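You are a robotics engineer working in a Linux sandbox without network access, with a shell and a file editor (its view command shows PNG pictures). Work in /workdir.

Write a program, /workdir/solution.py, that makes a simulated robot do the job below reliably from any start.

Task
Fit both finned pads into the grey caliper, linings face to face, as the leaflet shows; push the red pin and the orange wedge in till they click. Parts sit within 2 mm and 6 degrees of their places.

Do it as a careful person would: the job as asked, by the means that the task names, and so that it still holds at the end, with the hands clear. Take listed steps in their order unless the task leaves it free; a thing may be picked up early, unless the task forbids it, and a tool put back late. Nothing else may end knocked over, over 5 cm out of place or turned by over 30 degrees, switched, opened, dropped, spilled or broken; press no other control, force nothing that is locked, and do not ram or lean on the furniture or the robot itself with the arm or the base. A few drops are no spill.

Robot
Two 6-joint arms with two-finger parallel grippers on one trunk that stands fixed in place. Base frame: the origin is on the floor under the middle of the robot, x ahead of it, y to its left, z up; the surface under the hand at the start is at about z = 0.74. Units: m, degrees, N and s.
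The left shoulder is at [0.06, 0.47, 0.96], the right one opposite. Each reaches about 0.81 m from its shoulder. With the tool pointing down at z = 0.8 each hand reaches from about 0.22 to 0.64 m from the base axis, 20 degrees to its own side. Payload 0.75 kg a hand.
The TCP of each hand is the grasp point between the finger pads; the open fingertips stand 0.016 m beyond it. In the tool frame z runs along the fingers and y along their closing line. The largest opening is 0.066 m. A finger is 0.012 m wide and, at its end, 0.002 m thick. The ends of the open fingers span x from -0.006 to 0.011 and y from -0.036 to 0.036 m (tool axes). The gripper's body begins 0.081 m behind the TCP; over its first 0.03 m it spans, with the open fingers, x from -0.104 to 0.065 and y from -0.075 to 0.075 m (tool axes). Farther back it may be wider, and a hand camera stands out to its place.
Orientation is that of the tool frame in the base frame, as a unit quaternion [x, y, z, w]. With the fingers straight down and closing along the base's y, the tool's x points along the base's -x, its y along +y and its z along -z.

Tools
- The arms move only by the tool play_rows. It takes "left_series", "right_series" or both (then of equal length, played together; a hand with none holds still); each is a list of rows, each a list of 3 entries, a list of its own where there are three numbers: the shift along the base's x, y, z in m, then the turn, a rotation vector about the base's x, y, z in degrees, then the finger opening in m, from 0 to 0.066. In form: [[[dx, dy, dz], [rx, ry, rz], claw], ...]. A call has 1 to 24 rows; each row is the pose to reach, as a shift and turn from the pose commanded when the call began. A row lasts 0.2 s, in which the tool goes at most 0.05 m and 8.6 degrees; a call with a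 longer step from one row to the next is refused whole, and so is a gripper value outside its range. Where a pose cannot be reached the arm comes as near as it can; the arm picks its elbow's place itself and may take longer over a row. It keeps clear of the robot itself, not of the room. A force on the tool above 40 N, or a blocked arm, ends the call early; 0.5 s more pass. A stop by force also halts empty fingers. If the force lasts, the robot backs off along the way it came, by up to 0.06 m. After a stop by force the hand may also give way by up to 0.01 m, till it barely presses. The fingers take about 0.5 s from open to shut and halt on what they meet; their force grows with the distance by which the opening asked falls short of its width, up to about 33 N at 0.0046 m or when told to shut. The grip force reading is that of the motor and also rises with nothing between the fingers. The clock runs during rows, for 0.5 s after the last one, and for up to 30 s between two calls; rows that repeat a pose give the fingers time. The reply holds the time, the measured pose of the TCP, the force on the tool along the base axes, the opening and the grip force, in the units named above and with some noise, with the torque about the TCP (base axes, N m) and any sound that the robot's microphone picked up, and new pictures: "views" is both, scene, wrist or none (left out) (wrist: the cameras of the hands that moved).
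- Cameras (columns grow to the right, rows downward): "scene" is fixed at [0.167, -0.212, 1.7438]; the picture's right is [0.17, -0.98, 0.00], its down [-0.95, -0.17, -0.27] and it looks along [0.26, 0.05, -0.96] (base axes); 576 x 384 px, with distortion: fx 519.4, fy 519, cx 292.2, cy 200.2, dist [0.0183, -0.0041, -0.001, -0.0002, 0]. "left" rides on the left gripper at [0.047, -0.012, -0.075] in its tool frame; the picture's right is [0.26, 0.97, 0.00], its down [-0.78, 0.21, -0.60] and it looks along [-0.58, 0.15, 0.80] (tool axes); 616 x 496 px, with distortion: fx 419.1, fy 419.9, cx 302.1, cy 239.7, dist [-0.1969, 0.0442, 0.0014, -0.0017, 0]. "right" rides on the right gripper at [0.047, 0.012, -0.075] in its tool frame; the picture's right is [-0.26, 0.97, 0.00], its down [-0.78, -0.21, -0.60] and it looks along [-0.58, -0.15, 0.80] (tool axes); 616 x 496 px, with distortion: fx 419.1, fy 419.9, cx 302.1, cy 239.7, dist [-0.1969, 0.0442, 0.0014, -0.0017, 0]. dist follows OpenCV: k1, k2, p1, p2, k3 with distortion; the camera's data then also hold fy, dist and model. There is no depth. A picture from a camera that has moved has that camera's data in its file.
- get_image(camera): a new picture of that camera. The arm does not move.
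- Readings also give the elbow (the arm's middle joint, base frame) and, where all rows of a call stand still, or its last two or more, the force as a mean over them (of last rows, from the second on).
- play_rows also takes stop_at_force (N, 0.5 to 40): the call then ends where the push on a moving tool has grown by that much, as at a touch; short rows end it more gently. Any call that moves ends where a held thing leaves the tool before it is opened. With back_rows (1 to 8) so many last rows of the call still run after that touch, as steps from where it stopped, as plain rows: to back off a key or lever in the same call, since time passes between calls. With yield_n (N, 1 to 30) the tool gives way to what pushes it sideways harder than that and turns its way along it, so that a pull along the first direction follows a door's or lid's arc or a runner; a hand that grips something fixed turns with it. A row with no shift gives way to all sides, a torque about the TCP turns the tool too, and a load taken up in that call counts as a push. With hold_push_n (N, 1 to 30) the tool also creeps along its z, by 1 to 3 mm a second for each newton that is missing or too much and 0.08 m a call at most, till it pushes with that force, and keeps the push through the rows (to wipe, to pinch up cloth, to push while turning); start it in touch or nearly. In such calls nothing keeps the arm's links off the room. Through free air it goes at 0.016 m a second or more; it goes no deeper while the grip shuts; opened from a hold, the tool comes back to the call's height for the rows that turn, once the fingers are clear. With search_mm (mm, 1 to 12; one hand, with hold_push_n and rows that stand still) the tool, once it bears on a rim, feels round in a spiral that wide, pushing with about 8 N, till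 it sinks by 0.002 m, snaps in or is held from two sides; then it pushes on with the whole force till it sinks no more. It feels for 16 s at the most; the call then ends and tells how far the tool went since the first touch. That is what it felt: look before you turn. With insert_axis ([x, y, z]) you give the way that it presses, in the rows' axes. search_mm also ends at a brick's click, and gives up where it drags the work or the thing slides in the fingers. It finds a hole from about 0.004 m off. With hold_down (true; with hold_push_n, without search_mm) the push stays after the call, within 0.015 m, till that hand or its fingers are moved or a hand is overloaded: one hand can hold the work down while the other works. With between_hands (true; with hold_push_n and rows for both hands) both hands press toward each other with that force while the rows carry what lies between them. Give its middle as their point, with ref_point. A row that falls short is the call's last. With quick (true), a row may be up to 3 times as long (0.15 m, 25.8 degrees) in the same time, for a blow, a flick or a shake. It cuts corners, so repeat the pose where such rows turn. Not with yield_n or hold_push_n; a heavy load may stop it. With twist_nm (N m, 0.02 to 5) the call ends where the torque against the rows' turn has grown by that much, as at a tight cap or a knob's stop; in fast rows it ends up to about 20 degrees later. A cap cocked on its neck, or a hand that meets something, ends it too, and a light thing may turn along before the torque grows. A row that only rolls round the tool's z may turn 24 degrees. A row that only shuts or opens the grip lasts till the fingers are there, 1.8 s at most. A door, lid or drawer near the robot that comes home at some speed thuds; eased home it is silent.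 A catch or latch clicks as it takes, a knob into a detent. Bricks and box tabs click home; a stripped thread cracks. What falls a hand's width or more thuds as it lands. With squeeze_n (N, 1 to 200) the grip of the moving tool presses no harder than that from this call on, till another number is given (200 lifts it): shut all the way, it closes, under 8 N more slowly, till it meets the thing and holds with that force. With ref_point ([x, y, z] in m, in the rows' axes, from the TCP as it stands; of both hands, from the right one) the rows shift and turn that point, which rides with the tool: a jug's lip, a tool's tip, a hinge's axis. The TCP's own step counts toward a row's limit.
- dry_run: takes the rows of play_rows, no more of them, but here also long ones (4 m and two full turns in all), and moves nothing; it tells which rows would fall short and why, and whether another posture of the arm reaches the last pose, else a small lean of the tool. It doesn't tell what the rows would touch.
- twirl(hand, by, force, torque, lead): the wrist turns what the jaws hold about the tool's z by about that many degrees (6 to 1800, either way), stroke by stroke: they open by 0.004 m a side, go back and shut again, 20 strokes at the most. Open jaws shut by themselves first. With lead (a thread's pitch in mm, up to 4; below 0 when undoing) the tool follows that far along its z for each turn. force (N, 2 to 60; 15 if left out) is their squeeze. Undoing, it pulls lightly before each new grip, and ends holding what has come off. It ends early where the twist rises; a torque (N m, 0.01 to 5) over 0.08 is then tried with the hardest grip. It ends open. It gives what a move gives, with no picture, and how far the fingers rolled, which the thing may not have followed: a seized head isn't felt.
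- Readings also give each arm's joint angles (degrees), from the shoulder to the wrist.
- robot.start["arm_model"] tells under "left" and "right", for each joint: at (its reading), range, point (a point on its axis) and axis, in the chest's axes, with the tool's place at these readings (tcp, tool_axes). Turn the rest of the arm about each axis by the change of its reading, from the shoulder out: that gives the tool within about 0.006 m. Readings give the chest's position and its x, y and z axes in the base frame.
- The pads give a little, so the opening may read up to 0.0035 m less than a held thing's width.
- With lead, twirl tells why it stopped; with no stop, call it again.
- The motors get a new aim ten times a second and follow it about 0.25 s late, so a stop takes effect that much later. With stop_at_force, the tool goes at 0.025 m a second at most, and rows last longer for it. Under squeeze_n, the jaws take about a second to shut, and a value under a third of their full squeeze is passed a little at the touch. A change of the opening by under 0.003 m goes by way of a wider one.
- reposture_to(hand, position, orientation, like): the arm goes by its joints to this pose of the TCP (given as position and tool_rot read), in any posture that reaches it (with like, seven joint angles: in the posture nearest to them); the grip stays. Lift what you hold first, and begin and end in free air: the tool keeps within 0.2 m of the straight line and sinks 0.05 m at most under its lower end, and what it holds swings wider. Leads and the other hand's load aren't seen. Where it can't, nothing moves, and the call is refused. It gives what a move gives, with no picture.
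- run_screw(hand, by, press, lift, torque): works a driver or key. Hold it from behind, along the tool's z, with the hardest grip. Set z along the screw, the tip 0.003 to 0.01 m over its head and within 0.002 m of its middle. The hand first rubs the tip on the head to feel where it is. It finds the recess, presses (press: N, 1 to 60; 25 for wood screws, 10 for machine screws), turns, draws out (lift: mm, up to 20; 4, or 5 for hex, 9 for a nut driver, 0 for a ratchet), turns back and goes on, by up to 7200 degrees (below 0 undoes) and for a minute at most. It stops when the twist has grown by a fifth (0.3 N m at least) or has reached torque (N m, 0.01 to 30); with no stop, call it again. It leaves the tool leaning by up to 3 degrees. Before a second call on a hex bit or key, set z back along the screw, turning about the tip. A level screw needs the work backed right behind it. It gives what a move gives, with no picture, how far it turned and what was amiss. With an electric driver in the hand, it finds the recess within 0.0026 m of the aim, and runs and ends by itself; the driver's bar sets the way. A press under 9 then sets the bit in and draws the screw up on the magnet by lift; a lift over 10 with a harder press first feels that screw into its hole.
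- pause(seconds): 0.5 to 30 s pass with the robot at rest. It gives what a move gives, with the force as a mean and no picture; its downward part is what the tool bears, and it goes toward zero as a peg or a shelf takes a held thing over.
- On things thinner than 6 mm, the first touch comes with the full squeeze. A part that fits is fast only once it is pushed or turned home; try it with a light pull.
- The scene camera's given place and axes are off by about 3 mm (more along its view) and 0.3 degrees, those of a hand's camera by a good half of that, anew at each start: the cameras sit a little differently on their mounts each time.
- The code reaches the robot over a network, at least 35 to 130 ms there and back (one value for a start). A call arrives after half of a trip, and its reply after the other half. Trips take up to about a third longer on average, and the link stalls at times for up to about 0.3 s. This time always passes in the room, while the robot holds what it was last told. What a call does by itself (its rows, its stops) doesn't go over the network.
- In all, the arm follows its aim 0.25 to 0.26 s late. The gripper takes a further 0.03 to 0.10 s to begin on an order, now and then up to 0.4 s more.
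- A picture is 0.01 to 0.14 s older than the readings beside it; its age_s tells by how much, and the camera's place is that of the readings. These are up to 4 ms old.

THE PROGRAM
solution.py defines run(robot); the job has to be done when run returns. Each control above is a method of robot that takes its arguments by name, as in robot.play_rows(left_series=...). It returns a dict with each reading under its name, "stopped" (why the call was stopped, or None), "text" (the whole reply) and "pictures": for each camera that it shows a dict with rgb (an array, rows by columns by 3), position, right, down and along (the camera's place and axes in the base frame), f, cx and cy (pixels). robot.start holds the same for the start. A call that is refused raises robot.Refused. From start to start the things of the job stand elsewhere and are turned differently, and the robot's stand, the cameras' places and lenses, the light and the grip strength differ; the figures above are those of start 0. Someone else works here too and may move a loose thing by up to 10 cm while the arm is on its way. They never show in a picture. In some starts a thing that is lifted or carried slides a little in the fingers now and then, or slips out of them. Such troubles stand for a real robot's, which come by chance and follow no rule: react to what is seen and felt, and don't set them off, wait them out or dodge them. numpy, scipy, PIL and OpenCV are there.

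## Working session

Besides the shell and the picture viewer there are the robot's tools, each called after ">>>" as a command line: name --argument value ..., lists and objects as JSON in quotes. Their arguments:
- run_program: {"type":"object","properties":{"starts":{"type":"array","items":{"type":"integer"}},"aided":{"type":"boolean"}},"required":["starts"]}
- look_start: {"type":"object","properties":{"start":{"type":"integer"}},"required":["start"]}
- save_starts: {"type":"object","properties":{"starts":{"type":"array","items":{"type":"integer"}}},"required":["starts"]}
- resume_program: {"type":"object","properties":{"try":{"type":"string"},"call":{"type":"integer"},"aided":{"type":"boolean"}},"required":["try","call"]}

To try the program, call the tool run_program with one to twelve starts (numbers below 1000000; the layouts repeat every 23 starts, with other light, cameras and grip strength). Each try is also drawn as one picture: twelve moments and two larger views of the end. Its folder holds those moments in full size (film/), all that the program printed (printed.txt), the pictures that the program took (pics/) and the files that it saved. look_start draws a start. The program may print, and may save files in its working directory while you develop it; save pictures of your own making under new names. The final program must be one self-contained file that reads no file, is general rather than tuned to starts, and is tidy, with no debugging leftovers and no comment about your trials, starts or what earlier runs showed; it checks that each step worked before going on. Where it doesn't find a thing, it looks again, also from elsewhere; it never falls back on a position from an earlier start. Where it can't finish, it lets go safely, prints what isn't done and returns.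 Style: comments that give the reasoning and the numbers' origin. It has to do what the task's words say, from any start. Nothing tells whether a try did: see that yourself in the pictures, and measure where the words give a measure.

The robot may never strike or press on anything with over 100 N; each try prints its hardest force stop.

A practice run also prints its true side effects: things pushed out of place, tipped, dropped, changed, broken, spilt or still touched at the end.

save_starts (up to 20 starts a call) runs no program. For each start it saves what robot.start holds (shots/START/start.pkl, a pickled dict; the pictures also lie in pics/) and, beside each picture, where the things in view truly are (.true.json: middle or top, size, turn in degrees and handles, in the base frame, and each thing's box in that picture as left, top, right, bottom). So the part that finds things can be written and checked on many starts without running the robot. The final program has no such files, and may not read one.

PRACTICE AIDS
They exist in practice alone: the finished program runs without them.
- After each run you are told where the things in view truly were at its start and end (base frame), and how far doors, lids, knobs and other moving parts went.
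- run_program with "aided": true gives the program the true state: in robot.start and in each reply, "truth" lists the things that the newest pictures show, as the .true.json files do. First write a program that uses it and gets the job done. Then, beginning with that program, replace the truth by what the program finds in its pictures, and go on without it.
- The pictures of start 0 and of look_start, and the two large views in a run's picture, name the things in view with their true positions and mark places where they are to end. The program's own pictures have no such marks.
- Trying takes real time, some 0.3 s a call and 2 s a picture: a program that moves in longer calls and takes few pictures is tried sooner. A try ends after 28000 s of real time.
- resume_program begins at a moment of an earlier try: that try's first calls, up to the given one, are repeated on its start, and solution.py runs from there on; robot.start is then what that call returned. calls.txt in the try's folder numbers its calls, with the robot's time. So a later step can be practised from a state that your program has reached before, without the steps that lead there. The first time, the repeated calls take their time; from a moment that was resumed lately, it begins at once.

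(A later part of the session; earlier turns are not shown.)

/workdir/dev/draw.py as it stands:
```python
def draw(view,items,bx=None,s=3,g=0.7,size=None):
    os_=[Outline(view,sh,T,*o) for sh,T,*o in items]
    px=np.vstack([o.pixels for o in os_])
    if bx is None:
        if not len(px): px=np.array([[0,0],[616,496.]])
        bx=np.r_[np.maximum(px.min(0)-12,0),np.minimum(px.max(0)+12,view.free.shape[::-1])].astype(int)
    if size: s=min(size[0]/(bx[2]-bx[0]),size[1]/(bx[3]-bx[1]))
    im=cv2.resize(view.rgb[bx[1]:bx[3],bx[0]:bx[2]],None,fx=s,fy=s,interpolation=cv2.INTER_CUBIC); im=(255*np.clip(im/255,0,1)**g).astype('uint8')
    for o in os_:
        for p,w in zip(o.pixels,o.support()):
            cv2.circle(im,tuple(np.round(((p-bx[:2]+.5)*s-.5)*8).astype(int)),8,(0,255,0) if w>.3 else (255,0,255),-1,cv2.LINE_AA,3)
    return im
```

```bash
cd /workdir && cat src/10_geometry.py src/20_parts.py
```

```text
import functools
import itertools

import cv2
import numpy as np
from scipy.linalg import block_diag
from scipy.spatial import ConvexHull
from scipy.spatial.transform import Rotation

# ---------------------------------------------------------------- geometry
# Millimetres and degrees throughout; a pose is a 4 x 4 matrix.

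BENCH = 740.0
X, Y, Z = np.eye(3)


def norm(v):
    return float(np.linalg.norm(v))


def unit(v):
    v = np.asarray(v, float)
    return v / np.maximum(np.linalg.norm(v, axis=-1, keepdims=True), 1e-12)


def rx(a):
    c, s = np.cos(np.radians(a)), np.sin(np.radians(a))
    return np.array([[1, 0, 0], [0, c, -s], [0, s, c]])


def ry(a):
    c, s = np.cos(np.radians(a)), np.sin(np.radians(a))
    return np.array([[c, 0, s], [0, 1, 0], [-s, 0, c]])


def rz(a):
    c, s = np.cos(np.radians(a)), np.sin(np.radians(a))
    return np.array([[c, -s, 0], [s, c, 0], [0, 0, 1]])


def turn(vector):
    return cv2.Rodrigues(np.radians(np.asarray(vector, float)))[0]


def rotvec(R):
    return Rotation.from_matrix(R[:3, :3]).as_rotvec(degrees=True)


def angle(a, b):
    return float(np.degrees(np.arccos(np.clip(unit(a) @ unit(b), -1, 1))))


def heading(v):
    return float(np.degrees(np.arctan2(v[1], v[0])))


def pose(R=None, p=None):
    T = np.eye(4)
    if R is not None:
        T[:3, :3] = R
    if p is not None:
        T[:3, 3] = p
    return T


def shift(p):
    return pose(None, p)


def inv(T):
    return pose(T[:3, :3].T, -T[:3, :3].T @ T[:3, 3])


def place(T, points):
    return np.asarray(points, float) @ T[:3, :3].T + T[:3, 3]


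def nudged(T, step):
    """T shifted by step[:3] and turned about its own origin by step[3:] (outer axes)."""
    return pose(turn(step[3:]) @ T[:3, :3], T[:3, 3] + step[:3])


def gap(A, B):
    """The step that nudges B to A."""
    return np.r_[A[:3, 3] - B[:3, 3], rotvec(A[:3, :3] @ B[:3, :3].T)]


def spread(shifts, turns, T=None):
    """Covariance of a pose known to so many mm and degrees, along the axes of T if given."""
    axes = np.eye(6) if T is None else block_diag(T[:3, :3], T[:3, :3])
    return axes @ np.diag(np.r_[np.ones(3) * shifts, np.ones(3) * turns] ** 2) @ axes.T


def about(doubt, T, point):
    """The covariance of T if the turns of this doubt go about a point given in T's axes."""
    carry = np.eye(6)
    carry[:3, 3:] = np.radians(np.cross(T[:3, :3] @ point, np.eye(3))).T
    return carry @ doubt @ carry.T


def box(xs, ys, zs):
    return np.array(list(itertools.product(xs, ys, zs)), float)


def prism(axis, outline, ends):
    """An outline in the two other axes (in x, y, z order), drawn out along an axis."""
    return np.vstack([np.insert(np.asarray(outline, float), axis, e, axis=1) for e in ends])


def circle(a, b, radius, corners=16):
    t = (np.arange(corners) + 0.5) * 2 * np.pi / corners
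    return np.c_[a + radius * np.cos(t), b + radius * np.sin(t)]


def rounded(half_a, half_b, radius):
    t = np.radians([0, 22.5, 45, 67.5, 90])
    arc = np.c_[half_a - radius + radius * np.cos(t), half_b - radius + radius * np.sin(t)]
    return np.vstack([arc * s for s in ([1, 1], [1, -1], [-1, 1], [-1, -1])])


def mirrored(points, axis=0):
    points = np.asarray(points, float)
    twin = points.copy()
    twin[:, axis] *= -1
    return np.vstack([points, twin])


# How a solid stands out from whatever lies behind it.
PLAIN, DARK, BRIGHT, WARM = range(4)


class Shape:
    """A rigid thing as convex solids, each given as (corner points, tone)."""

    def __init__(self, solids, spacing=None):
        self.corners = np.vstack([points for points, _ in solids])
        hulls = [ConvexHull(points) for points, _ in solids]
        faces = [h.equations[np.unique(h.equations.round(3), axis=0, return_index=True)[1]]
                 for h in hulls]
        self.faces = np.vstack(faces).astype(np.float32)
        self.first_face = np.cumsum([0] + [len(f) for f in faces[:-1]])
        self.low, self.high = self.corners.min(0), self.corners.max(0)
        self.middle, self.size = (self.low + self.high) / 2, float((self.high - self.low).max())
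        if spacing:
            self._mark_edges(hulls, [tone for _, tone in solids], spacing)

    def _mark_edges(self, hulls, tones, spacing):
        marks, offset, run = [], 0, 0.0
        for number, (hull, tone) in enumerate(zip(hulls, tones)):
            for f, (triangle, others) in enumerate(zip(hull.simplices, hull.neighbors)):
                for k, g in enumerate(others):
                    n1, n2 = hull.equations[f, :3], hull.equations[g, :3]
                    if g < f or n1 @ n2 > 0.999:
                        continue
                    a, b = np.delete(triangle, k) + offset
                    run += norm(self.corners[a] - self.corners[b]) / spacing
                    count, run = int(run), run % 1
                    marks += [(a, b, (i + 0.5) / count, number, tone, *n1, *n2) for i in range(count)]
            offset += len(hull.points)
        marks = np.array(marks)
        a, b = self.corners[marks[:, 0].astype(int)], self.corners[marks[:, 1].astype(int)]
        points, n1, n2 = a + (b - a) * marks[:, 2:3], marks[:, 5:8], marks[:, 8:11]
        # An edge shows nothing where it is buried, or where one of its faces runs on flush.
        keep = self.distance(points + 0.05 * unit(n1 + n2)) > 0
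        for n, other in ((n1, n2), (n2, n1)):
            beyond = points + 0.3 * unit(other - n * np.sum(n * other, 1, keepdims=True))
            keep &= (self.distance(beyond - 0.03 * n) > 0) | (self.distance(beyond + 0.03 * n) < 0)
        self.marks = marks[keep]
        self.points, self.along = points[keep], unit(b - a)[keep]
        self.n1, self.n2, self.tone = n1[keep], n2[keep], marks[keep, 4].astype(int)
        self.sharp = np.sum(self.n1 * self.n2, 1) < np.cos(np.radians(35))

    def _heights(self, points):
        return np.asarray(points, np.float32) @ self.faces[:, :3].T + self.faces[:, 3]

    def distance(self, points):
        """How far points lie outside at least; below zero inside."""
        return np.maximum.reduceat(self._heights(points), self.first_face, axis=1).min(1)

    def hides(self, points, eye, margin=-0.04):
        """Which points the shape, grown by the margin, hides from the eye."""
        if not len(points):
            return np.zeros(0, bool)
        start, end = self._heights(points) - margin, self._heights(eye) - margin
        fall = start - end
        fall[fall == 0] = 1e-9
        cut = start / fall
        enter = np.maximum.reduceat(np.where(fall > 0, cut, 0), self.first_face, axis=1)
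        leave = np.minimum.reduceat(np.where(fall < 0, cut, 1), self.first_face, axis=1)
        return (np.maximum(enter, 0) < np.minimum(leave, 1)).any(1)

    def edges_seen(self, eye):
        """The marks that the eye sees, and which of them lie on a solid's outline."""
        sight = eye - self.points
        front1, front2 = np.sum(self.n1 * sight, 1) > 0, np.sum(self.n2 * sight, 1) > 0
        index = np.flatnonzero((front1 != front2) | (front1 & front2 & self.sharp))
        index = index[~self.hides(self.points[index], eye)]
        return index, (front1 != front2)[index]


# ---------------------------------------------------------------- the parts
# All sizes are measured off the parts in close pictures.


def caliper_solids():
    """Origin on the bench under the slot, x along the slot, the pin's bushing towards -y."""
    solids = [(prism(2, rounded(65, 35, 8.3), (0, 6)), DARK),
              (box((-44.5, 44.5), (-9.6, 9.6), (6, 44)), PLAIN),
              (box((-18.4, 18.4), (-6.5, 6.5), (70, 72)), PLAIN),
              (prism(1, circle(0, 95.5, 4.5), (-20, -23)), PLAIN)]
    solids += [(prism(2, circle(x, y, 4.65, 12), (6, 9.1)), BRIGHT) for x in (-54, 54) for y in (-24, 24)]
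    end = [prism(2, circle(37, 0, 7.6, 12), (44, 73.1)),  # post
           prism(2, np.vstack([circle(37, 0, 9.2), [(26, 9), (26, -9)]]), (73.1, 80.8)),  # ear
           prism(2, circle(37, 0, 4.25, 12), (80.8, 86.5)),  # bolt
           mirrored([(18.4, 20, 100), (18.4, 20, 70), (22, 17, 100), (27, 15, 92), (27, 15, 70)], 1),
           mirrored([(18.4, 2, 100), (16, 2, 100), (18.4, 3.35, 97.9), (14.6, 3.35, 97.9),
                     (18.4, 3.35, 70), (14.6, 3.35, 70)], 1),  # rib between the two pockets
           prism(1, circle(23.7, 78, 3, 12), (-12, -19.5))]  # screw
    wall = prism(0, [(6.5, 100), (20, 100), (20, 70), (5.7, 70), (5.7, 98)], (-18.4, 18.4))
    cap = prism(1, circle(0, 80.1, 9.5, 24), (20, 22.3))
    for side in (1, -1):
        solids += [(points * [side, 1, 1], PLAIN) for points in end]
        solids += [(wall * [1, side, 1], PLAIN), (cap * [1, side, 1], WARM)]
    return solids


def holder_solids(x, y, half_length, half_width, top):
    """Four wooden walls, 4.5 thick, round an upright slot."""
    walls = [box((-half_length - 4.5, half_length + 4.5), (half_width, half_width + 4.5), (10.8, top)),
             box((half_length, half_length + 4.5), (-half_width, half_width), (10.8, top))]
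    return [(wall * [side, side, 1] + [x, y, 0], PLAIN) for wall in walls for side in (1, -1)]


def finger_solids(opening):
    """Both fingers in the tool's axes. Their inner faces lean 5.6 degrees, so the tips grip."""
    sections = [((-1.75, 8.25), (-0.05, 1.6), 16.4), ((-20.2, 18.2), (5.05, 25), -35), ((-23.75, 20.15), (6.05, 25), -45)]
    blade = np.vstack([box(xs, ys, (z,)) for xs, ys, z in sections])
    heel = prism(1, np.vstack([circle(16, -51.3, 11.7), [(-23.75, -45), (-28, -55), (-22, -63)]]), (6, 25))
    return [((points + [0, opening / 2, 0]) * [1, side, 1], DARK) for points in (blade, heel) for side in (1, -1)]


CALIPER = Shape(caliper_solids(), 1.5)

# Origin in the middle of the lower edge, x across, y towards the lining, z up to the fins.
PAD = Shape([(prism(1, mirrored([(16, 0), (18, 3), (18, 13.6), (14, 17)]), (-0.9, 0.9)), WARM),
             (box((-9, 9), (-0.9, 0.9), (17, 27.4)), WARM),
             (np.vstack([box((-14.3, 14.3), (0.9,), (0.3, 15.8)), box((-13.1, 13.1), (3.2,), (1, 14.5))]), PLAIN),
             (prism(1, circle(0, 21.5, 2.1, 12), (-1, 1)), PLAIN),
             (box((-14, 14), (-7.6, 0.8), (27.4, 39)), DARK)], 1.0)

# Origin at the back of the head, y towards the point.
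PIN = Shape([(prism(1, circle(0, 0, 4), (0, 9)), WARM),
             (np.vstack([prism(1, circle(0, 0, 1.5, 12), (9, 46)), prism(1, circle(0, 0, 0.3, 12), (50,))]), PLAIN)],
            0.8)

# Origin between the tips of the fork, x across, z up to the tab.
WEDGE = Shape([(box((-12, -1.9), (-1.35, 1.35), (0, 20.5)), WARM),
               (box((1.9, 12), (-1.35, 1.35), (0, 20.5)), WARM),
               (box((-12, 12), (-1.35, 1.35), (20.5, 23)), WARM),
               (prism(1, mirrored([(18, 22.3), (18, 26), (13, 38.6)]), (-1.35, 1.35)), WARM),
               (prism(1, rounded(13.8, 8, 4.4) + [0, 46.6], (-2.5, 2.5)), WARM)], 1.0)

PAD_BOARD = Shape([(prism(2, rounded(40, 55, 6), (0.7, 10.8)), WARM)]
                  + holder_solids(0, -24.5, 19.6, 2.2, 24.5) + holder_solids(0, 24.5, 19.6, 2.2, 24.5), 2.5)

PIN_BOARD = Shape([(prism(2, rounded(65, 55, 6), (0.7, 10.8)), WARM)] + holder_solids(35, 0, 13, 1.75, 24)
                  + [(prism(1, [(-35, 10.8), (-35, 24), (x, 28), (x, 10.8)], (y - 2, y + 2)), PLAIN)
                     for x in (-41, -29) for y in (-8.4, 20.1)], 2.5)
```

```bash
cd /workdir && cat src/30_view.py src/40_belief.py
```

```text
# ---------------------------------------------------------------- seeing


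class View:
    """One picture with its lens, its pose in the room and what blocks its sight."""

    def __init__(self, picture, at=None):
        self.rgb = np.asarray(picture["rgb"], np.float32)
        self.K = np.array([[picture["f"], 0, picture["cx"]],
                           [0, picture.get("fy", picture["f"]), picture["cy"]], [0, 0, 1]])
        self.dist = np.array(picture.get("dist", np.zeros(5)), float)
        u, _, vt = np.linalg.svd(np.array([picture[k] for k in ("right", "down", "along")]).T)
        self.reported = pose(u @ vt, 1000 * np.asarray(picture["position"]))
        self.at = self.reported if at is None else at
        self.free = np.zeros(self.rgb.shape[:2], np.uint8)
        self.free[3:-3, 3:-3] = 1
        # Grain from the median step between neighbours: most of a picture is smooth.
        steps = np.abs(np.diff(self.rgb.mean(2)[::3], axis=1))
        self.grain = 0.6 + float(np.mean(steps[steps <= np.percentile(steps, 80)]))
        self.smooth = cv2.GaussianBlur(self.rgb, (0, 0), 0.6)

    def pixels(self, points):
        """Pixels of points given in the camera's axes."""
        depth = np.maximum(points[:, 2], 1.0)
        x, y = np.clip(points[:, 0] / depth, -1.6, 1.6), np.clip(points[:, 1] / depth, -1.6, 1.6)
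        k1, k2, p1, p2, k3 = self.dist
        r = x * x + y * y
        bend = 1 + r * (k1 + r * (k2 + r * k3))
        bent = np.c_[x * bend + 2 * p1 * x * y + p2 * (r + 2 * x * x),
                     y * bend + p1 * (r + 2 * y * y) + 2 * p2 * x * y]
        return bent * np.diag(self.K)[:2] + self.K[:2, 2]

    def project(self, points):
        return self.pixels(place(inv(self.at), np.atleast_2d(points)))

    def rays(self, pixels):
        flat = cv2.undistortPointsIter(np.asarray(pixels, float).reshape(-1, 1, 2), self.K, self.dist,
                                       None, None, (cv2.TERM_CRITERIA_COUNT, 20, 0))[:, 0]
        return np.c_[flat, np.ones(len(flat))] @ self.at[:3, :3].T

    def on_level(self, pixels, z):
        rays = self.rays(pixels)
        return self.at[:3, 3] + rays * ((z - self.at[2, 3]) / np.minimum(rays[:, 2:], -1e-3))

    def block(self, solids, T, margin):
        """Leave out what these solids, at pose T, cover, and so many pixels round it."""
        cover = np.zeros_like(self.free)
        for points, _ in solids:
            cv2.fillConvexPoly(cover, cv2.convexHull(self.project(place(T, points)).round().astype(np.int32)), 1)
        self.free[cv2.dilate(cover, cv2.getStructuringElement(cv2.MORPH_ELLIPSE, (2 * margin + 1,) * 2)) > 0] = 0

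    def edge_maps(self):
        """For each tone and 16 outward directions: how clear an edge lies near, at half size."""
        small = cv2.GaussianBlur(self.rgb, (0, 0), 1.0)[::2, ::2]
        light = np.log(small.mean(2) + 30)
        slopes = [np.dstack([cv2.Sobel(image, cv2.CV_32F, *order) for order in ((1, 0), (0, 1))]) / 4
                  for image in (light, 2.5 * warmth(small))]
        maps = np.zeros((4, 16, *light.shape), np.float32)
        for k in range(16):
            for tone, slope, sign in ((DARK, slopes[0], 1), (WARM, slopes[1], -1)):
                size = np.linalg.norm(slope, axis=2) + 1e-6
                facing = np.clip(sign * slope @ rz(22.5 * k)[:2, 0] / size, 0, 1) ** 8
                clear = (facing * size / (size + 0.15) * self.free[::2, ::2]).astype(np.float32)
                maps[tone, k] = cv2.GaussianBlur(cv2.dilate(clear, np.ones((2, 2))), (0, 0), 0.7)
        maps[BRIGHT] = np.roll(maps[DARK], 8, 0)
        maps[PLAIN] = np.max([maps[DARK], maps[BRIGHT], maps[WARM], np.roll(maps[WARM], 8, 0)], 0)
        # Print and clutter answer to every direction, which says nothing about a shape.
        for family in maps:
            family -= cv2.GaussianBlur(family.mean(0), (0, 0), 3)
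        return maps

    def is_free(self, pixels):
        u, v = np.round(pixels).astype(int).T
        return self.free[np.clip(v, 0, len(self.free) - 1), np.clip(u, 0, self.free.shape[1] - 1)] > 0

    def colours(self, pixels):
        pixels = np.asarray(pixels, np.float32)
        grid = pixels.reshape(len(pixels), -1, 2)
        found = cv2.remap(self.smooth, grid[..., 0], grid[..., 1], cv2.INTER_CUBIC,
                          borderMode=cv2.BORDER_REPLICATE)
        return np.maximum(found, 0).reshape(*pixels.shape[:-1], 3)


def warmth(rgb):
    return (rgb[..., 0] - 0.6 * rgb[..., 1] - 0.4 * rgb[..., 2]) / (rgb[..., 0] + 25)


class Outline:
    """Where a view should show the edges of a shape at pose T."""

    def __init__(self, view, shape, T, others=(), whole=False):
        self.view = view
        eye = view.at[:3, 3]
        index, rim = shape.edges_seen(place(inv(T), eye))
        points = place(T, shape.points[index])
        pixels = view.project(points)
        run = view.project(place(T, shape.points[index] + 0.1 * shape.along[index])) - pixels
        scale = view.K[0, 0] / np.maximum(np.linalg.norm(points - eye, axis=1), 1)
        keep = (whole | view.is_free(pixels)) & (np.linalg.norm(run, axis=1) > 0.025 * scale)
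        for other, at, margin in others:
            keep &= ~other.hides(place(inv(at), points), place(inv(at), eye), margin)
        self.index, self.points, self.pixels = index[keep], points[keep], pixels[keep]
        self.run = unit(run[keep])
        outward = (shape.n1 + shape.n2)[self.index] @ T[:3, :3].T
        across = self.run[:, ::-1] * [1, -1]
        side = np.sum((view.project(self.points + 0.05 * outward) - self.pixels) * across, 1)
        self.across = across * np.where(side < 0, -1, 1)[:, None]
        self.tone = np.where(rim[keep], shape.tone[self.index], PLAIN)
        # Foreshortened edges crowd their marks, which then count for less.
        self.weight = np.minimum(np.linalg.norm(run[keep], axis=1) * 10 / scale[keep], 1)
        self.origin = T[:3, 3]

    def slopes(self):
        """Pixels that each mark moves across its edge for each entry of a nudge."""
        push = np.stack([np.sum((self.view.project(self.points + 0.1 * axis) - self.pixels)
                                * self.across, 1) * 10 for axis in (X, Y, Z)], 1)
        return np.c_[push, np.radians(np.cross(self.points - self.origin, push))]

    def edges_near(self, reach, count=4):
        """Offsets across the outline (pixels) and clarity (0..1) of the picture's edges."""
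        steps = np.arange(-reach - 2, reach + 2.1, 0.5)
        grid = (self.pixels[:, None, None] + self.across[:, None, None] * steps[:, None, None]
                + self.run[:, None, None] * np.array([-1.5, 0, 1.5])[:, None])
        strip = self.view.colours(grid)
        line = strip.mean(2)
        inner, outer = line[:, :-3], line[:, 3:]
        step = np.sqrt(np.mean((outer - inner) ** 2, 2))
        slant = np.sqrt(np.mean((strip[:, :, 2] - strip[:, :, 0]) ** 2, 2))
        slant = (slant[:, 1:-2] + slant[:, 2:-1]) / 2
        clear = np.maximum(step - 0.6 * slant - 0.5 * self.view.grain, 0)
        clear = clear / (clear + 1.5 * self.view.grain + 0.025 * (inner + outer).mean(2))
        lighter, warmer, tone = inner.sum(2) > outer.sum(2), warmth(inner) > warmth(outer), self.tone[:, None]
        clear[((tone == DARK) & lighter) | ((tone == BRIGHT) & ~lighter) | ((tone == WARM) & ~warmer)] *= 0.2
        before, peak, after = step[:, :-2], step[:, 1:-1], step[:, 2:]
        clear = clear[:, 1:-1] * ((peak > before) & (peak >= after))
        top = np.clip(0.5 * (after - before) / np.maximum(2 * peak - before - after, 1e-6), -0.5, 0.5)
        offsets = steps[2:-3] + 0.25 + 0.5 * top
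        best = np.argsort(-clear, axis=1)[:, :count]
        return np.take_along_axis(offsets, best, 1), np.take_along_axis(clear, best, 1)

    def support(self, slack=0.8):
        """How well each mark lies on an edge of the picture, 0..1."""
        if not len(self.index):
            return np.zeros(0)
        offsets, clear = self.edges_near(2)
        return (clear * np.exp(-0.5 * (offsets / slack) ** 2)).max(1)


class Fit:
    """A shape's pose, drawn from a guess onto the edges in one or more views.

    Each mark is shared among the edges near it, and the tolerance shrinks from the reach
    (pixels) to half a pixel, so that clutter lets go as the true edges take hold."""

    def __init__(self, views, shape, guess, doubt, reach=6, others=(), start=None):
        T = guess if start is None else start
        self.firm = prior = np.linalg.inv(doubt)
        for span in [r for r in (16, 10, 6) if r <= reach] + [3, 2]:
            outlines = [o for o in (Outline(v, shape, T, others) for v in views) if len(o.index)]
            if not outlines:
                break
            J = np.vstack([o.slopes() for o in outlines])
            weight = np.concatenate([o.weight for o in outlines])
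            offsets, clear = map(np.vstack, zip(*[o.edges_near(span) for o in outlines]))
            step, drift = np.zeros(6), gap(T, guess)
            for slack in np.geomspace(span / 2, max(span / 5, 0.5), 8):
                miss = offsets - (J @ step)[:, None]
                share = clear ** 2 * np.exp(-0.5 * (miss / slack) ** 2)
                share *= weight[:, None] / (share.sum(1, keepdims=True) + 0.15)
                # Neighbouring marks err alike: about four of them make one measurement.
                trust = 0.25 / slack ** 2
                self.firm = prior + trust * (J.T * share.sum(1)) @ J
                step = np.linalg.solve(self.firm, trust * J.T @ (share * offsets).sum(1) - prior @ drift)
            T = nudged(T, step)
        self.at = T
        outlines = [Outline(v, shape, T, others) for v in views]
        self.count = float(sum(o.weight.sum() for o in outlines))
        self.score = float(sum(o.support() @ o.weight for o in outlines)) / max(self.count, 20)


def seek(view, shape, stances, low, high, count):
    """The likeliest poses of a shape that stands in one of the stances, anywhere in an area."""
    maps, tile, found = view.edge_maps, 50, []
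    pitch = 2.5 * (view.at[2, 3] - BENCH) / view.K[0, 0]
    steps = np.arange(-tile / 2, tile / 2, pitch) + pitch / 2
    steps = np.array(list(itertools.product(steps, steps)), np.float32)
    for spot in itertools.product(*[np.arange(a + tile / 2, b + tile / 2, tile) for a, b in zip(low, high)]):
        if not view.is_free(view.project(np.c_[steps[::7] + spot, np.full(len(steps[::7]), BENCH)])).any():
            continue
        for stance in stances:
            T = shift([*spot, BENCH]) @ stance
            outline = Outline(view, shape, T, whole=True)
            some = slice(None, None, len(outline.index) // 70 + 1)
            points, pixels, across = outline.points[some], outline.pixels[some], outline.across[some]
            drift = np.stack([view.project(points + axis) - pixels for axis in (X, Y)]).astype(np.float32)
            u, v = (np.clip((pixels[:, k] + steps @ drift[..., k]) / 2 + 1, 0, maps.shape[3 - k] - 1).astype(int)
                    for k in (0, 1))
            way = np.round(np.arctan2(across[:, 1], across[:, 0]) * 8 / np.pi).astype(int) % 16
            weight = outline.weight[some] * np.where(outline.tone[some] == PLAIN, 1, 2)
            scores = maps[outline.tone[some], way, v, u] @ weight / weight.sum()
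            found.append((scores.max(), shift([*steps[scores.argmax()], 0]) @ T))
    best = []
    for score, T in sorted(found, key=lambda item: -item[0]):
        if len(best) == count:
            break
        if all(np.abs(place(T - other, shape.corners)).max() > 12 for _, other in best):
            best.append((score, T))
    return best


# ---------------------------------------------------------------- what is known, and how well


class Unknown:
    """Six numbers of the filter: a pose, or one value for each joint."""

    def __init__(self, value, first):
        self.value, self.rows = value, slice(first, first + 6)

    def moved(self, step):
        return nudged(self.value, step) if self.value.ndim == 2 else self.value + step


class Belief:
    """One Kalman filter over the arms' errors and the things' poses.

    Every picture of a thing that stands still thus also calibrates the arm that took it."""

    def __init__(self):
        self.unknowns, self.doubt = [], np.zeros((0, 0))

    def add(self, value, doubt):
        self.unknowns.append(Unknown(value, len(self.doubt)))
        self.doubt = block_diag(self.doubt, doubt)
        return self.unknowns[-1]

    def loosen(self, unknown, doubt):
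        self.doubt[unknown.rows, unknown.rows] += doubt

    def reset(self, unknown, value, doubt):
        unknown.value = value
        self.doubt[unknown.rows] = self.doubt[:, unknown.rows] = 0
        self.loosen(unknown, doubt)

    def expect(self, function, unknowns):
        """A pose that depends on these unknowns, and its slopes by all numbers of the filter."""
        value, slopes = function(), np.zeros((6, len(self.doubt)))
        for unknown in unknowns:
            kept = unknown.value
            for k, step in enumerate(0.01 * np.eye(6)):
                unknown.value = unknown.moved(step)
                slopes[:, unknown.rows.start + k] = gap(function(), value) / 0.01
                unknown.value = kept
        return value, slopes

    def learn(self, slopes, before, step, after):
        """An expected pose proved to be off by this step; its doubt fell from before to after."""
        gain = self.doubt @ slopes.T @ np.linalg.inv(before)
        self.doubt -= gain @ (before - after) @ gain.T
        self.doubt = (self.doubt + self.doubt.T) / 2
        for unknown in self.unknowns:
            unknown.value = unknown.moved(gain[unknown.rows] @ step)
```

```bash
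cd /workdir && cat src/50_arm.py; cat dev/lib.py; cat dev/t1.py
```

```text
# ---------------------------------------------------------------- the arms
# Links and joint ranges are those of robot.start["arm_model"].

UPPER_ARM, FOREARM, WRIST = np.array([60.0, 0, 300]), 300.0, 199.7
# A few degrees inside the ranges, and clear of the straight elbow (11.3) and straight wrist (0).
JOINTS_LOW = np.array([-100, -60, 27, -130, 12, -171])
JOINTS_HIGH = np.array([100, 66, 160, 130, 122, 171])
WIDE = 66.0


class Trouble(Exception):
    """A step did not go as planned."""


def links(q):
    """The joints' axes, points on them and the tool's pose, all from the shoulder."""
    upper = rz(q[0]) @ ry(q[1])
    fore = upper @ ry(q[2])
    rolled = fore @ rz(q[3])
    hand = rolled @ ry(q[4]) @ rz(q[5])
    elbow = upper @ UPPER_ARM
    wrist = elbow + FOREARM * fore[:, 2]
    axes = np.array([Z, upper[:, 1], upper[:, 1], fore[:, 2], rolled[:, 1], hand[:, 2]])
    return axes, np.array([0 * Z, 0 * Z, elbow, wrist, wrist, wrist]), pose(hand, wrist + WRIST * hand[:, 2])


def forward(q):
    return links(q)[2]


def jacobian(q):
    axes, points, tool = links(q)
    return np.c_[np.radians(np.cross(axes, tool[:3, 3] - points)), axes].T


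def backward(T):
    """Joint angles for a tool pose, elbow up; out of reach, the arm points at it."""
    wrist, upper = T[:3, 3] - WRIST * T[:3, 2], norm(UPPER_ARM)
    bend = np.arccos(np.clip((wrist @ wrist - upper ** 2 - FOREARM ** 2) / (2 * upper * FOREARM), -1, 1))
    lean = np.arctan2(norm(wrist[:2]), wrist[2]) - np.arctan2(FOREARM * np.sin(bend), upper + FOREARM * np.cos(bend))
    crank = np.arctan2(UPPER_ARM[0], UPPER_ARM[2])
    M = (rz(heading(wrist)) @ ry(np.degrees(lean + bend))).T @ T[:3, :3]
    return np.r_[heading(wrist), np.degrees([lean - crank, bend + crank, np.arctan2(M[1, 2], M[0, 2]),
                                             np.arccos(np.clip(M[2, 2], -1, 1)), np.arctan2(M[2, 1], -M[2, 0])])]


def dead_band(q):
    """Middle and half width of the range of command less angle in which each joint sticks.

    Fitted to resting readings; both grow with the lever on which the hand's weight acts."""
    axes, points, tool = links(q)
    lever = np.cross(place(tool, [0, 0, -100]) - points, axes)[:, 2] / 100
    return (np.array([0, 1.1, -0.3, 0, 0, 0]) - lever * [0, 0.354, 0, 0.57, 0.36, 0],
            np.array([0.12, 0.19, 0.36, 0.11, 0.16, 0.15]) + np.abs(lever) * [0, 0.185, 0, 0, 0, 0])


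def between(q, goal, mm, degrees):
    """Postures from q (left out) to the goal, with the tool's steps no longer than this."""
    tools = [forward(q + (goal - q) * t) for t in np.linspace(0, 1, 7)]
    steps = np.array([gap(a, b) for a, b in zip(tools, tools[1:])]).reshape(-1, 2, 3)
    count = int(6 * (np.linalg.norm(steps, axis=2) / [mm, degrees]).max()) + 1
    return [q + (goal - q) * (k + 1) / count for k in range(count)]


class Arm:
    """An arm whose true pose is reckoned from its readings and whose friction is allowed for."""

    def __init__(self, robot, name, belief):
        self.robot, self.name, self.belief = robot, name, belief
        self.side = 1 if name == "left" else -1
        self.shoulder = np.array([60.0, 470 * self.side, 960])
        # The tool lies off its reading as if each joint, the wrist's above all, had a false
        # zero and the shoulder stood a little elsewhere; the slack takes up the small rest.
        self.base = belief.add(shift(self.shoulder), spread((5, 4, 1.5), 0.2))
        self.zeros = belief.add(np.zeros(6), spread((0.5, 0.25, 0.3), (2.5, 2, 2.5)))
        self.slack = belief.add(pose(), spread(0.25, 0.08))
        self.unknowns = [self.base, self.zeros, self.slack]
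        self.mount = pose(rz(90 - 14.87 * self.side) @ rx(-36.7) @ ry(0.07 * self.side), [47, -12.3 * self.side, -75.4])
        self.opening, self.squeeze = WIDE, 200
        self.lag = np.zeros((2, 6))  # what the dead band's lower and upper edge have proved to be off
        self.clicks = 0
        self._read(robot.start)
        self.command = self.last_seen = self.q

    def _read(self, reply):
        q = np.array(reply[self.name + "_joint angles"])[[0, 1, 3, 4, 5, 6]]
        q *= [-self.side, 1, 1, -self.side, 1, -self.side]
        read = pose(Rotation.from_quat(reply[self.name + "_tool_rot"]).as_matrix(),
                    1000 * np.array(reply[self.name + "_position"]) - self.shoulder)
        # Angles and pose are both rounded; together they tell more than either.
        rows = np.vstack([jacobian(q), 1.5 * np.eye(6)])
        self.q = q + np.linalg.lstsq(rows, np.r_[gap(read, forward(q)), np.zeros(6)], rcond=None)[0]
        self.width = 1000 * reply[self.name + "_width"]

    def tool(self, q):
        return self.base.value @ forward(q + self.zeros.value) @ self.slack.value

    @property
    def at(self):
        return self.tool(self.q)

    def solve(self, T):
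        """The readings at which the tool truly is at T, or None."""
        q = backward(inv(self.base.value) @ T @ inv(self.slack.value)) - self.zeros.value
        return q if np.all(q > JOINTS_LOW) and np.all(q < JOINTS_HIGH) else None

    def _play(self, commands, **options):
        """Send joint commands as rows, which may span 50 mm and 8.6 degrees, 24 to a call."""
        commands = [c for a, b in zip([self.command] + commands, commands) for c in between(a, b, 45, 8)]
        while commands:
            batch, commands = commands[:24], commands[24:]
            steps = [gap(forward(c), forward(self.command)) for c in batch]
            rows = [[(s[:3] / 1000).tolist(), s[3:].tolist(), self.opening / 1000] for s in steps]
            try:
                reply = self.robot.play_rows(**{self.name + "_series": rows}, squeeze_n=self.squeeze, **options)
            except self.robot.Refused as refusal:
                raise Trouble(f"a move of the {self.name} arm was refused: {refusal}")
            self._read(reply)
            self.clicks += "click" in reply["text"].lower()
            self.command = self.q if reply["stopped"] else batch[-1]
            if reply["stopped"]:
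                raise Trouble(f"the {self.name} arm was stopped: {reply['stopped']}")
        return reply

    def _aim(self, q, way):
        """The command that takes each joint to q going this way (-1..1); 0 holds it at rest."""
        middle, half = dead_band(q)
        return q + middle + way * half + (self.lag[0] * (1 - way) + self.lag[1] * (1 + way)) / 2

    def follow(self, path, free=True):
        """Go through these postures. In free air, what is missed at the end corrects the lag."""
        before, commands = self.q, []
        least = 0.06 / np.maximum(np.linalg.norm(jacobian(before)[:3], axis=0), 1)
        needed = np.abs(np.array(path) - before).max(0) > least
        for a, b in zip([before] + path, path):
            way = np.sign(b - a) * needed
            commands.append(self._aim(np.where(needed, b, before), way))
        self._play(commands + commands[-1:])
        miss = (path[-1] - self.q) * needed
        if free and np.abs(path[-1] - before).max() > 8:
            self.lag += 0.8 * miss
        elif free:
            self.lag += miss * [0.45 - 0.25 * way, 0.45 + 0.25 * way]

    def line(self, T, pace, start=None):
        """Postures along the straight way to T, so many mm apart, or None."""
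        start = self.at if start is None else start
        step = gap(T, start)
        count = int(max(norm(step[:3]), 2 * norm(step[3:])) / pace) + 1
        path = [self.solve(nudged(start, step * (k + 1) / count)) for k in range(count)]
        return None if any(q is None for q in path) else path

    def glide(self, T, pace=6, free=True):
        path = self.line(T, pace)
        if path is None:
            raise Trouble(f"the {self.name} arm does not reach {T[:3, 3].round()}")
        self.follow(path, free)

    def settle(self, T, within=0.3):
        """Go to T and correct until the readings agree; each move lands about 0.3 mm astray."""
        for _ in range(7):
            miss = gap(T, self.at)
            if norm(miss[:3]) < within and norm(miss[3:]) < 1.5 * within:
                break
            self.glide(T)

    def rest(self, rows=1, **options):
        """Hold still with the commands in the middle of the dead bands, where nothing creeps."""
        return self._play([self._aim(self.q, 0)] * rows, **options)

    def grip(self, opening, squeeze=200):
        self.opening, self.squeeze = opening, squeeze
        self.rest(3)

    def picture(self):
        view = View(self.rest(views="wrist")["pictures"][self.name])
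        view.arm, view.q, view.width = self, self.q, self.width
        moved = min(np.abs(self.q - self.last_seen).max() / 20, 1)
        self.belief.loosen(self.slack, spread(0.13, 0.035) * moved)
        self.last_seen = self.q
        return view

    def find_mount(self, views):
        """The camera sits a few mm off its nominal place; the open fingers in its pictures tell how."""
        for view in views:
            view.at = pose()
        fingers = Shape([(place(inv(self.mount), points), tone) for points, tone in finger_solids(WIDE)[:2]], 1.0)
        starts = [pose()] + [shift(sign * 2.5 * axis) for sign in (1, -1) for axis in (X, Y)]
        fits = [Fit(views, fingers, pose(), spread(1.8, 0.15), 16, start=start) for start in starts]
        self.mount = self.mount @ inv(max(fits, key=lambda fit: fit.score).at)


import os; os.environ['OMP_NUM_THREADS']=os.environ['OPENBLAS_NUM_THREADS']='1'
import sys,pickle,glob,time,json; sys.path.insert(0,'.')
for f in sorted(glob.glob('src/*.py')): exec(compile(open(f).read(),f,'exec'))
from plot import grid,panel
exec(open('dev/draw.py').read())
np.set_printoptions(precision=2,suppress=True,linewidth=190)
STARTS=[1,2,3,4,5,6,9,10,11,12,16,18]
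def log(s,r='010'): return pickle.load(open(f'runs/{r}_start{s}/log.pkl','rb'))
from lib import *
import kin0,ref2
class R: start=log(1)[0]['d']
for n in ('left','right'):
    a=Arm(R,n,Belief()); print(a.q,kin0.bestq(R.start,n),gap(a.mount,ref2.mount(n)),a.solve(a.at),dead_band(a.q),np.abs(jacobian(a.q)-kin0.jac(n,a.q)).max())
T=pose(rz(30)@rx(20),[1,2,3]); p=np.array([0,0,30.]); D=about(spread(1e-6,1),T,p); x=np.linalg.cholesky(D+1e-12*np.eye(6))@np.ones(6); print(place(nudged(T,x),p)-place(T,p))
print(R.start['arm_model']['right'].keys() if isinstance(R.start['arm_model']['right'],dict) else 0)
print(log(1)[1]['d']['text'][-600:], log(1)[1]['d'].keys())
a.base.value=shift([60,-470,960]); 
for b in (40,60,76):
    T=pose(rx(b)@np.array([[0,1,0],[1,0,0],[0,0,-1.]]),[450,38,850])@shift([0,0,-13]); print(b,backward(inv(a.base.value)@T))
print(backward(inv(a.base.value)@pose(ry(180),[400,-50,760])))
```

```bash
cd /workdir && sed -i 's/ry(0.07 \* self.side)/ry(-0.07 * self.side)/' src/50_arm.py && python3 dev/t1.py; cat dev/draw.py; cat dev/kin0.py; cat dev/e6.py; cat dev/seek1.py; cat mont.py crop.py plot.py
```

```text
[-50.76  10.92  78.95  -0.01  90.86 -50.72] [-50.76  10.92  78.95  -0.02  90.85 -50.72] [ 0.    0.    0.   -0.01  0.01  0.04] [-50.76  10.92  78.95  -0.01  90.86 -50.72] (array([ 0.  , -0.37, -0.3 , -0.  ,  0.  ,  0.  ]), array([0.12, 0.96, 0.36, 0.11, 0.16, 0.15])) 4.874635042284581e-05
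[51.81 16.38 71.93  0.01 92.51 51.7 ] [51.81 16.38 71.93  0.01 92.5  51.7 ] [ 0.    0.    0.    0.01  0.01 -0.04] [51.81 16.38 71.93  0.01 92.51 51.7 ] (array([ 0.  , -0.46, -0.3 ,  0.  ,  0.01,  0.  ]), array([0.12, 1.01, 0.36, 0.11, 0.16, 0.15])) 5.2580040062366606e-05
[ 0.   -0.   -0.01]
dict_keys(['at', 'range', 'point', 'axis', 'slides', 'tcp', 'tool_axes'])
 0.0661
left_finger_force: 0.0
left_joint angles: [30.1, -14.0, 0.0, 112.4, 0.3, 82.4, 30.1]
left_elbow: [0.0471, 0.4771, 1.2647]
right_position: [0.3313, -0.1251, 1.0403]
right_tool_rot: [-0.001, 1.0, -0.006, -0.004]
right_wrist_force: [-3.8, -6.2, -4.1]
right_torque: [0.28, -0.09, 0.0]
right_width: 0.0661
right_finger_force: 0.0
right_joint angles: [51.8, 16.4, 0.0, 71.8, 0.0, 92.6, 51.7]
right_elbow: [0.1479, -0.358, 1.231]
left joints allow a turn about the tool's z of: [200.0, -140.0]
chest position: [0.0001, -0.0001, 0.9598]
chest axes: [[1.0, 0.0, 0.0], [0.0, 1.0, 0.0], [0.0, 0.0, 1.0]] dict_keys(['stopped', 'text', 't', 'left_position', 'left_tool_rot', 'left_wrist_force', 'left_torque', 'left_width', 'left_finger_force', 'left_joint angles', 'left_elbow', 'right_position', 'right_tool_rot', 'right_wrist_force', 'right_torque', 'right_width', 'right_finger_force', 'right_joint angles', 'right_elbow', "left joints allow a turn about the tool's z of", 'chest position', 'chest axes', 'truth', 'pictures'])
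40 [ 43.59  46.6   64.82  40.19  46.18 110.86]
60 [39.7  46.25 77.76 81.03 42.42 71.01]
76 [ 37.72  50.87  81.27 105.92  52.95  47.29]
[51.01 52.1  65.12 -0.   62.78 51.01]
def draw(view,items,bx=None,s=3,g=0.7,size=None):
    os_=[Outline(view,sh,T,*o) for sh,T,*o in items]
    px=np.vstack([o.pixels for o in os_])
    if bx is None:
        if not len(px): px=np.array([[0,0],[616,496.]])
        bx=np.r_[np.maximum(px.min(0)-12,0),np.minimum(px.max(0)+12,view.free.shape[::-1])].astype(int)
    if size: s=min(size[0]/(bx[2]-bx[0]),size[1]/(bx[3]-bx[1]))
    im=cv2.resize(view.rgb[bx[1]:bx[3],bx[0]:bx[2]],None,fx=s,fy=s,interpolation=cv2.INTER_CUBIC); im=(255*np.clip(im/255,0,1)**g).astype('uint8')
    for o in os_:
        for p,w in zip(o.pixels,o.support()):
            cv2.circle(im,tuple(np.round(((p-bx[:2]+.5)*s-.5)*8).astype(int)),8,(0,255,0) if w>.3 else (255,0,255),-1,cv2.LINE_AA,3)
    return im
import numpy as np, pickle, time, cv2
from scipy.spatial.transform import Rotation as Rot
def unit(v):
    v=np.asarray(v,float); return v/np.linalg.norm(v)
def rx(a):
    c,s=np.cos(np.radians(a)),np.sin(np.radians(a)); return np.array([[1,0,0],[0,c,-s],[0,s,c]])
def ry(a):
    c,s=np.cos(np.radians(a)),np.sin(np.radians(a)); return np.array([[c,0,s],[0,1,0],[-s,0,c]])
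def rz(a):
    c,s=np.cos(np.radians(a)),np.sin(np.radians(a)); return np.array([[c,-s,0],[s,c,0],[0,0,1]])
def pose(R=None,p=None):
    T=np.eye(4)
    if R is not None: T[:3,:3]=R
    if p is not None: T[:3,3]=p
    return T
def inv(T): return pose(T[:3,:3].T,-T[:3,:3].T@T[:3,3])
def rotvec(R): return Rot.from_matrix(R[:3,:3]).as_rotvec(degrees=True)
def turn(v): return Rot.from_rotvec(v,degrees=True).as_matrix()
SH={'left':np.array([60.,470,960]),'right':np.array([60.,-470,960])}
UP=np.hypot(60,300); UA=np.degrees(np.arctan2(60,300))
LO=np.array([-175,-104,2,-175,-105,-175.]); HI=np.array([175,70,178,175,126,175.])
def fk(n,q):
    R=rz(q[0])@ry(q[1]); p=SH[n]+R@[60,0,300]
    R=R@ry(q[2]); p=p+R[:,2]*300
    R=R@rz(q[3])@ry(q[4])@rz(q[5]); return pose(R,p+R[:,2]*199.7)
def ik(n,T,flip=False):
    w=T[:3,3]-199.7*T[:3,2]-SH[n]; r=np.hypot(w[0],w[1]); d2=w@w
    c=(d2-UP**2-300**2)/(2*UP*300)
    if abs(c)>1: return None
    e=np.arccos(c); q1=np.degrees(np.arctan2(w[1],w[0]))
    a=np.degrees(np.arctan2(r,w[2])-np.arctan2(300*np.sin(e),UP+300*c))
    q2=a-UA; q3=np.degrees(e)+UA
    M=(rz(q1)@ry(q2+q3)).T@T[:3,:3]; s=-1 if flip else 1
    return np.array([q1,q2,q3,*np.degrees([np.arctan2(s*M[1,2],s*M[0,2]),s*np.arccos(np.clip(M[2,2],-1,1)),np.arctan2(s*M[2,1],-s*M[2,0])])])
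def readq(d,n):
    q=np.array(d[n+'_joint angles'])[[0,1,3,4,5,6]]
    return q*([-1,1,1,-1,1,-1] if n=='left' else 1)
def readT(d,n): return pose(Rot.from_quat(d[n+'_tool_rot']).as_matrix(),1000*np.array(d[n+'_position']))
def camT(pic):
    u,_,vt=np.linalg.svd(np.array([pic['right'],pic['down'],pic['along']]).T)
    return pose(u@vt,1000*np.array(pic['position']))
def jac(n,q):
    T=fk(n,q); J=np.zeros((6,6))
    for i in range(6):
        d=q.copy(); d[i]+=1e-3; U=fk(n,d)
        J[:3,i]=(U[:3,3]-T[:3,3])*1e3; J[3:,i]=rotvec(U[:3,:3]@T[:3,:3].T)*1e3
    return J
def bestq(d,n):
    q=readq(d,n); T=readT(d,n); F=fk(n,q); J=jac(n,q)
    A=np.vstack([J[:3]/0.05,J[3:]/0.04,np.eye(6)/0.03]); b=np.r_[(T[:3,3]-F[:3,3])/0.05,rotvec(T[:3,:3]@F[:3,:3].T)/0.04,np.zeros(6)]
    return q+np.linalg.lstsq(A,b,rcond=None)[0]
LOG=[]
class Arm:
    def __init__(s,robot,name):
        s.r=robot; s.n=name; s.read(robot.start); s.cq=s.q.copy(); s.claw=66
        sg=1 if name=='left' else -1
        s.C=pose(np.array([[.2566*sg,-.7747,-.578],[.9665,.2065*sg,.1524*sg],[.0012*sg,-.5977,.8017]]),[47,-12.3*sg,-75.5])
        u,_,vt=np.linalg.svd(s.C[:3,:3]); s.C[:3,:3]=u@vt
    def read(s,d):
        s.last=d; s.q=bestq(d,s.n); s.T=fk(s.n,s.q)
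    def play(s,qs,tag='',**kw):
        T0=fk(s.n,s.cq); rows=[]
        for q in qs:
            T=fk(s.n,q); rows.append([((T[:3,3]-T0[:3,3])/1000).tolist(),rotvec(T[:3,:3]@T0[:3,:3].T).tolist(),s.claw/1000])
        d=s.r.play_rows(**{s.n+'_series':rows},**kw); s.cq=np.array(qs[-1]); s.read(d)
        LOG.append(dict(tag=tag,n=s.n,cq=s.cq.copy(),d=d))
        if d['stopped']: print('STOP',d['text'].split('\n')[-1])
        return d
    def goq(s,q,claw=None,v=40,w=7.5,hold=0,tag='',**kw):
        if claw is not None: s.claw=claw
        q0=s.cq.copy(); Ts=[fk(s.n,q0+(q-q0)*t) for t in np.linspace(0,1,11)]
        m=max(max(np.linalg.norm(a[:3,3]-b[:3,3])/v,np.linalg.norm(rotvec(a@inv(b)))/w) for a,b in zip(Ts,Ts[1:]))
        n=int(max(1,np.ceil(m*10))); qs=[q0+(q-q0)*k/n for k in range(1,n+1)]+[q]*hold
        while len(qs)>24:
            s.play(qs[:20]); qs=qs[20:]
        return s.play(qs,tag,**kw)
    def go(s,T,**kw):
        q=ik(s.n,T)
        if q is None or (q<LO).any() or (q>HI).any(): print('unreach',T[:3,3],q); return None
        return s.goq(q,**kw)
    def lookat(s,target,direction,dist,down):
        z=unit(direction); x=unit(np.cross(down,z)); y=np.cross(z,x)
        return pose(np.array([x,y,z]).T,np.asarray(target)-z*dist)@inv(s.C)
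def tool(p,yaw=0,pitch=0,roll=0): return pose(rz(yaw)@ry(180-pitch)@rz(roll),p)
def save(): pickle.dump(LOG,open('log.pkl','wb'))
def KD(p): return np.array([[p['f'],0,p['cx']],[0,p['fy'],p['cy']],[0,0,1.]]),np.array(p['dist'],float)
def back(p,uv,z):
    K,D=KD(p); r=np.r_[cv2.undistortPoints(np.array([[uv]],float),K,D).ravel(),1]; T=camT(p); r=T[:3,:3]@r
    return T[:3,3]+r*(z-T[2,3])/r[2]
def snap(a,tag='',views='wrist'):
    d=a.play([a.cq],tag,views=views); return d
def run(robot):
    L=Arm(robot,'left'); R=Arm(robot,'right')
    LOG.append(dict(tag='start',d=robot.start))
    lf=[t for t in robot.start['truth'] if t['name']=='brake leaflet']
    cy=1000*lf[0]['centre'][1] if lf else 30
    rng=np.random.default_rng(int(abs(cy)))
    park={'left':tool([300,330,1020]),'right':tool([300,-330,1020])}
    L.go(park['left'])
    for a,ys in ((R,(-230,-60)),(L,(280,110))):
        for y in ys:
            a.go(a.lookat([420,y,740],[.25,0,-1],360,[1,0,0]),hold=2)
            snap(a,'survey')
        k=0
        for _ in range(3000):
            az=rng.uniform(0,360); el=rng.uniform(35,85); di=rng.uniform(200,260)
            d=-np.array([np.cos(np.radians(el))*np.cos(np.radians(az)),np.cos(np.radians(el))*np.sin(np.radians(az)),np.sin(np.radians(el))])
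            T=a.lookat([470,cy,800],d,di,rng.normal(size=3))@a.C@pose(rx(-10))@inv(a.C)
            q=ik(a.n,T)
            if q is None or (q<LO+5).any() or (q>HI-5).any() or q[4]<20 or q[2]<28 or T[2,2]>-.4: continue
            ok=True
            for t in np.linspace(0,1,9)[1:]:
                U=fk(a.n,a.cq+(q-a.cq)*t)
                P=np.array([(0,36,16),(0,-36,16),(65,75,-81),(65,-75,-81),(-104,75,-81),(-104,-75,-81)])@U[:3,:3].T+U[:3,3]
                if P[:,2].min()<875 or (P[:,0]>530+(P[:,2]-740)*.5).any() or P[:,0].min()<200: ok=False
            if not ok: continue
            a.goq(q,hold=2); snap(a,'cal'); k+=1
            if k==5: break
        a.go(a.lookat([420,ys[1],740],[.25,0,-1],360,[1,0,0]),claw=28,hold=2); snap(a,'f28')
        a.go(park[a.n],claw=66)
    save()
from ref2 import *
import time
out={}
for s in STARTS:
    L=log(s); t0=time.time(); res=[]
    for e in L:
        if e['tag'] not in('survey',): continue
        n=e['n']; v=View(e['d']['pictures'][n]); v.block(finger_solids(66),v.at@inv(mount(n)),14)
        c=seek(v,CALIPER,[pose(rz(a)) for a in range(-18,19,6)],(390,-200),(570,250),3)
        fs=[(sc,Fit([v],CALIPER,T,firmness(T,(10,10,10),(2,2,4)),6)) for sc,T in c]
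        if fs: res.append(max(fs,key=lambda x:x[1].score*min(1,x[1].count/400)))
    print(s,'%.1fs'%(time.time()-t0),' | '.join('%.2f %.2f %3d %s %.0f'%(sc,f.score,f.count,f.at[:3,3].round().astype(int),heading(f.at[:,0])) for sc,f in res))
    out[s]=max(res,key=lambda x:x[0])[1].at
pickle.dump(out,open('dev/calpos.pkl','wb'))
import sys,glob
from PIL import Image, ImageDraw
# usage: mont.py out cols scale files...
out,cols,sc=sys.argv[1],int(sys.argv[2]),float(sys.argv[3]); fs=sys.argv[4:]
ims=[Image.open(f).convert('RGB') for f in fs]
w=int(max(i.width for i in ims)*sc);h=int(max(i.height for i in ims)*sc)
im=Image.new('RGB',(w*cols,h*((len(ims)+cols-1)//cols)))
for k,i in enumerate(ims):
    i=i.resize((int(i.width*sc),int(i.height*sc)),Image.LANCZOS); ImageDraw.Draw(i).text((3,3),fs[k].split('/')[-1],fill=(255,255,0))
    im.paste(i,(k%cols*w,k//cols*h))
im.save(out)
import sys
from PIL import Image
import numpy as np
# crop.py out cols scale gamma  file:x0,y0,x1,y1[,rot] ...
out,cols,sc,g=sys.argv[1],int(sys.argv[2]),float(sys.argv[3]),float(sys.argv[4])
ims=[]
for a in sys.argv[5:]:
    f,b=a.split(':'); b=list(map(int,b.split(',')))
    i=Image.open(f).convert('RGB').crop(b[:4]); i=i.resize((int(i.width*sc),int(i.height*sc)),Image.BICUBIC)
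    if len(b)>4: i=i.rotate(b[4],expand=True)
    ims.append(Image.fromarray((255*(np.asarray(i)/255.)**g).astype('uint8')))
w=max(i.width for i in ims);h=max(i.height for i in ims)
im=Image.new('RGB',(w*cols,h*((len(ims)+cols-1)//cols)))
for k,i in enumerate(ims): im.paste(i,(k%cols*w,k//cols*h))
im.save(out)
import numpy as np, cv2
COL=[(255,0,0),(0,0,255),(0,150,0),(200,0,200),(0,160,200),(120,120,0),(0,0,0)]
def panel(series,title='',w=500,h=330,line=True):
    im=np.full((h,w,3),255,np.uint8)
    X=np.concatenate([np.ravel(s[0]) for s in series]);Y=np.concatenate([np.ravel(s[1]) for s in series])
    x0,x1,y0,y1=X.min(),X.max()+1e-9,Y.min(),Y.max()+1e-9
    f=lambda x,y:(int(50+(x-x0)/(x1-x0)*(w-60)),int(h-25-(y-y0)/(y1-y0)*(h-45)))
    def ticks(a,b):
        s=10**np.floor(np.log10((b-a)/2)); s=s*(5 if (b-a)/s>16 else 2 if (b-a)/s>8 else 1); return np.arange(np.ceil(a/s)*s,b,s)
    for t in ticks(x0,x1): cv2.line(im,f(t,y0),f(t,y1),(220,220,220)); cv2.putText(im,'%.4g'%round(t,6),(f(t,y0)[0]-10,h-8),0,0.4,(0,0,0))
    for t in ticks(y0,y1): cv2.line(im,f(x0,t),f(x1,t),(220,220,220)); cv2.putText(im,'%.4g'%round(t,6),(3,f(x0,t)[1]+4),0,0.4,(0,0,0))
    for k,s in enumerate(series):
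        P=[f(x,y) for x,y in zip(s[0],s[1])]
        for p in P: cv2.circle(im,p,2,COL[k%7],-1)
        if line: cv2.polylines(im,[np.array(P)],False,COL[k%7])
    cv2.putText(im,title,(55,14),0,0.5,(0,0,0)); return im
def grid(ps,cols,out):
    h=max(p.shape[0] for p in ps);w=max(p.shape[1] for p in ps)
    im=np.zeros((h*((len(ps)+cols-1)//cols),w*cols,3),np.uint8)
    for k,p in enumerate(ps): im[k//cols*h:k//cols*h+p.shape[0],k%cols*w:k%cols*w+p.shape[1]]=p
    cv2.imwrite(out,im[...,::-1])
```

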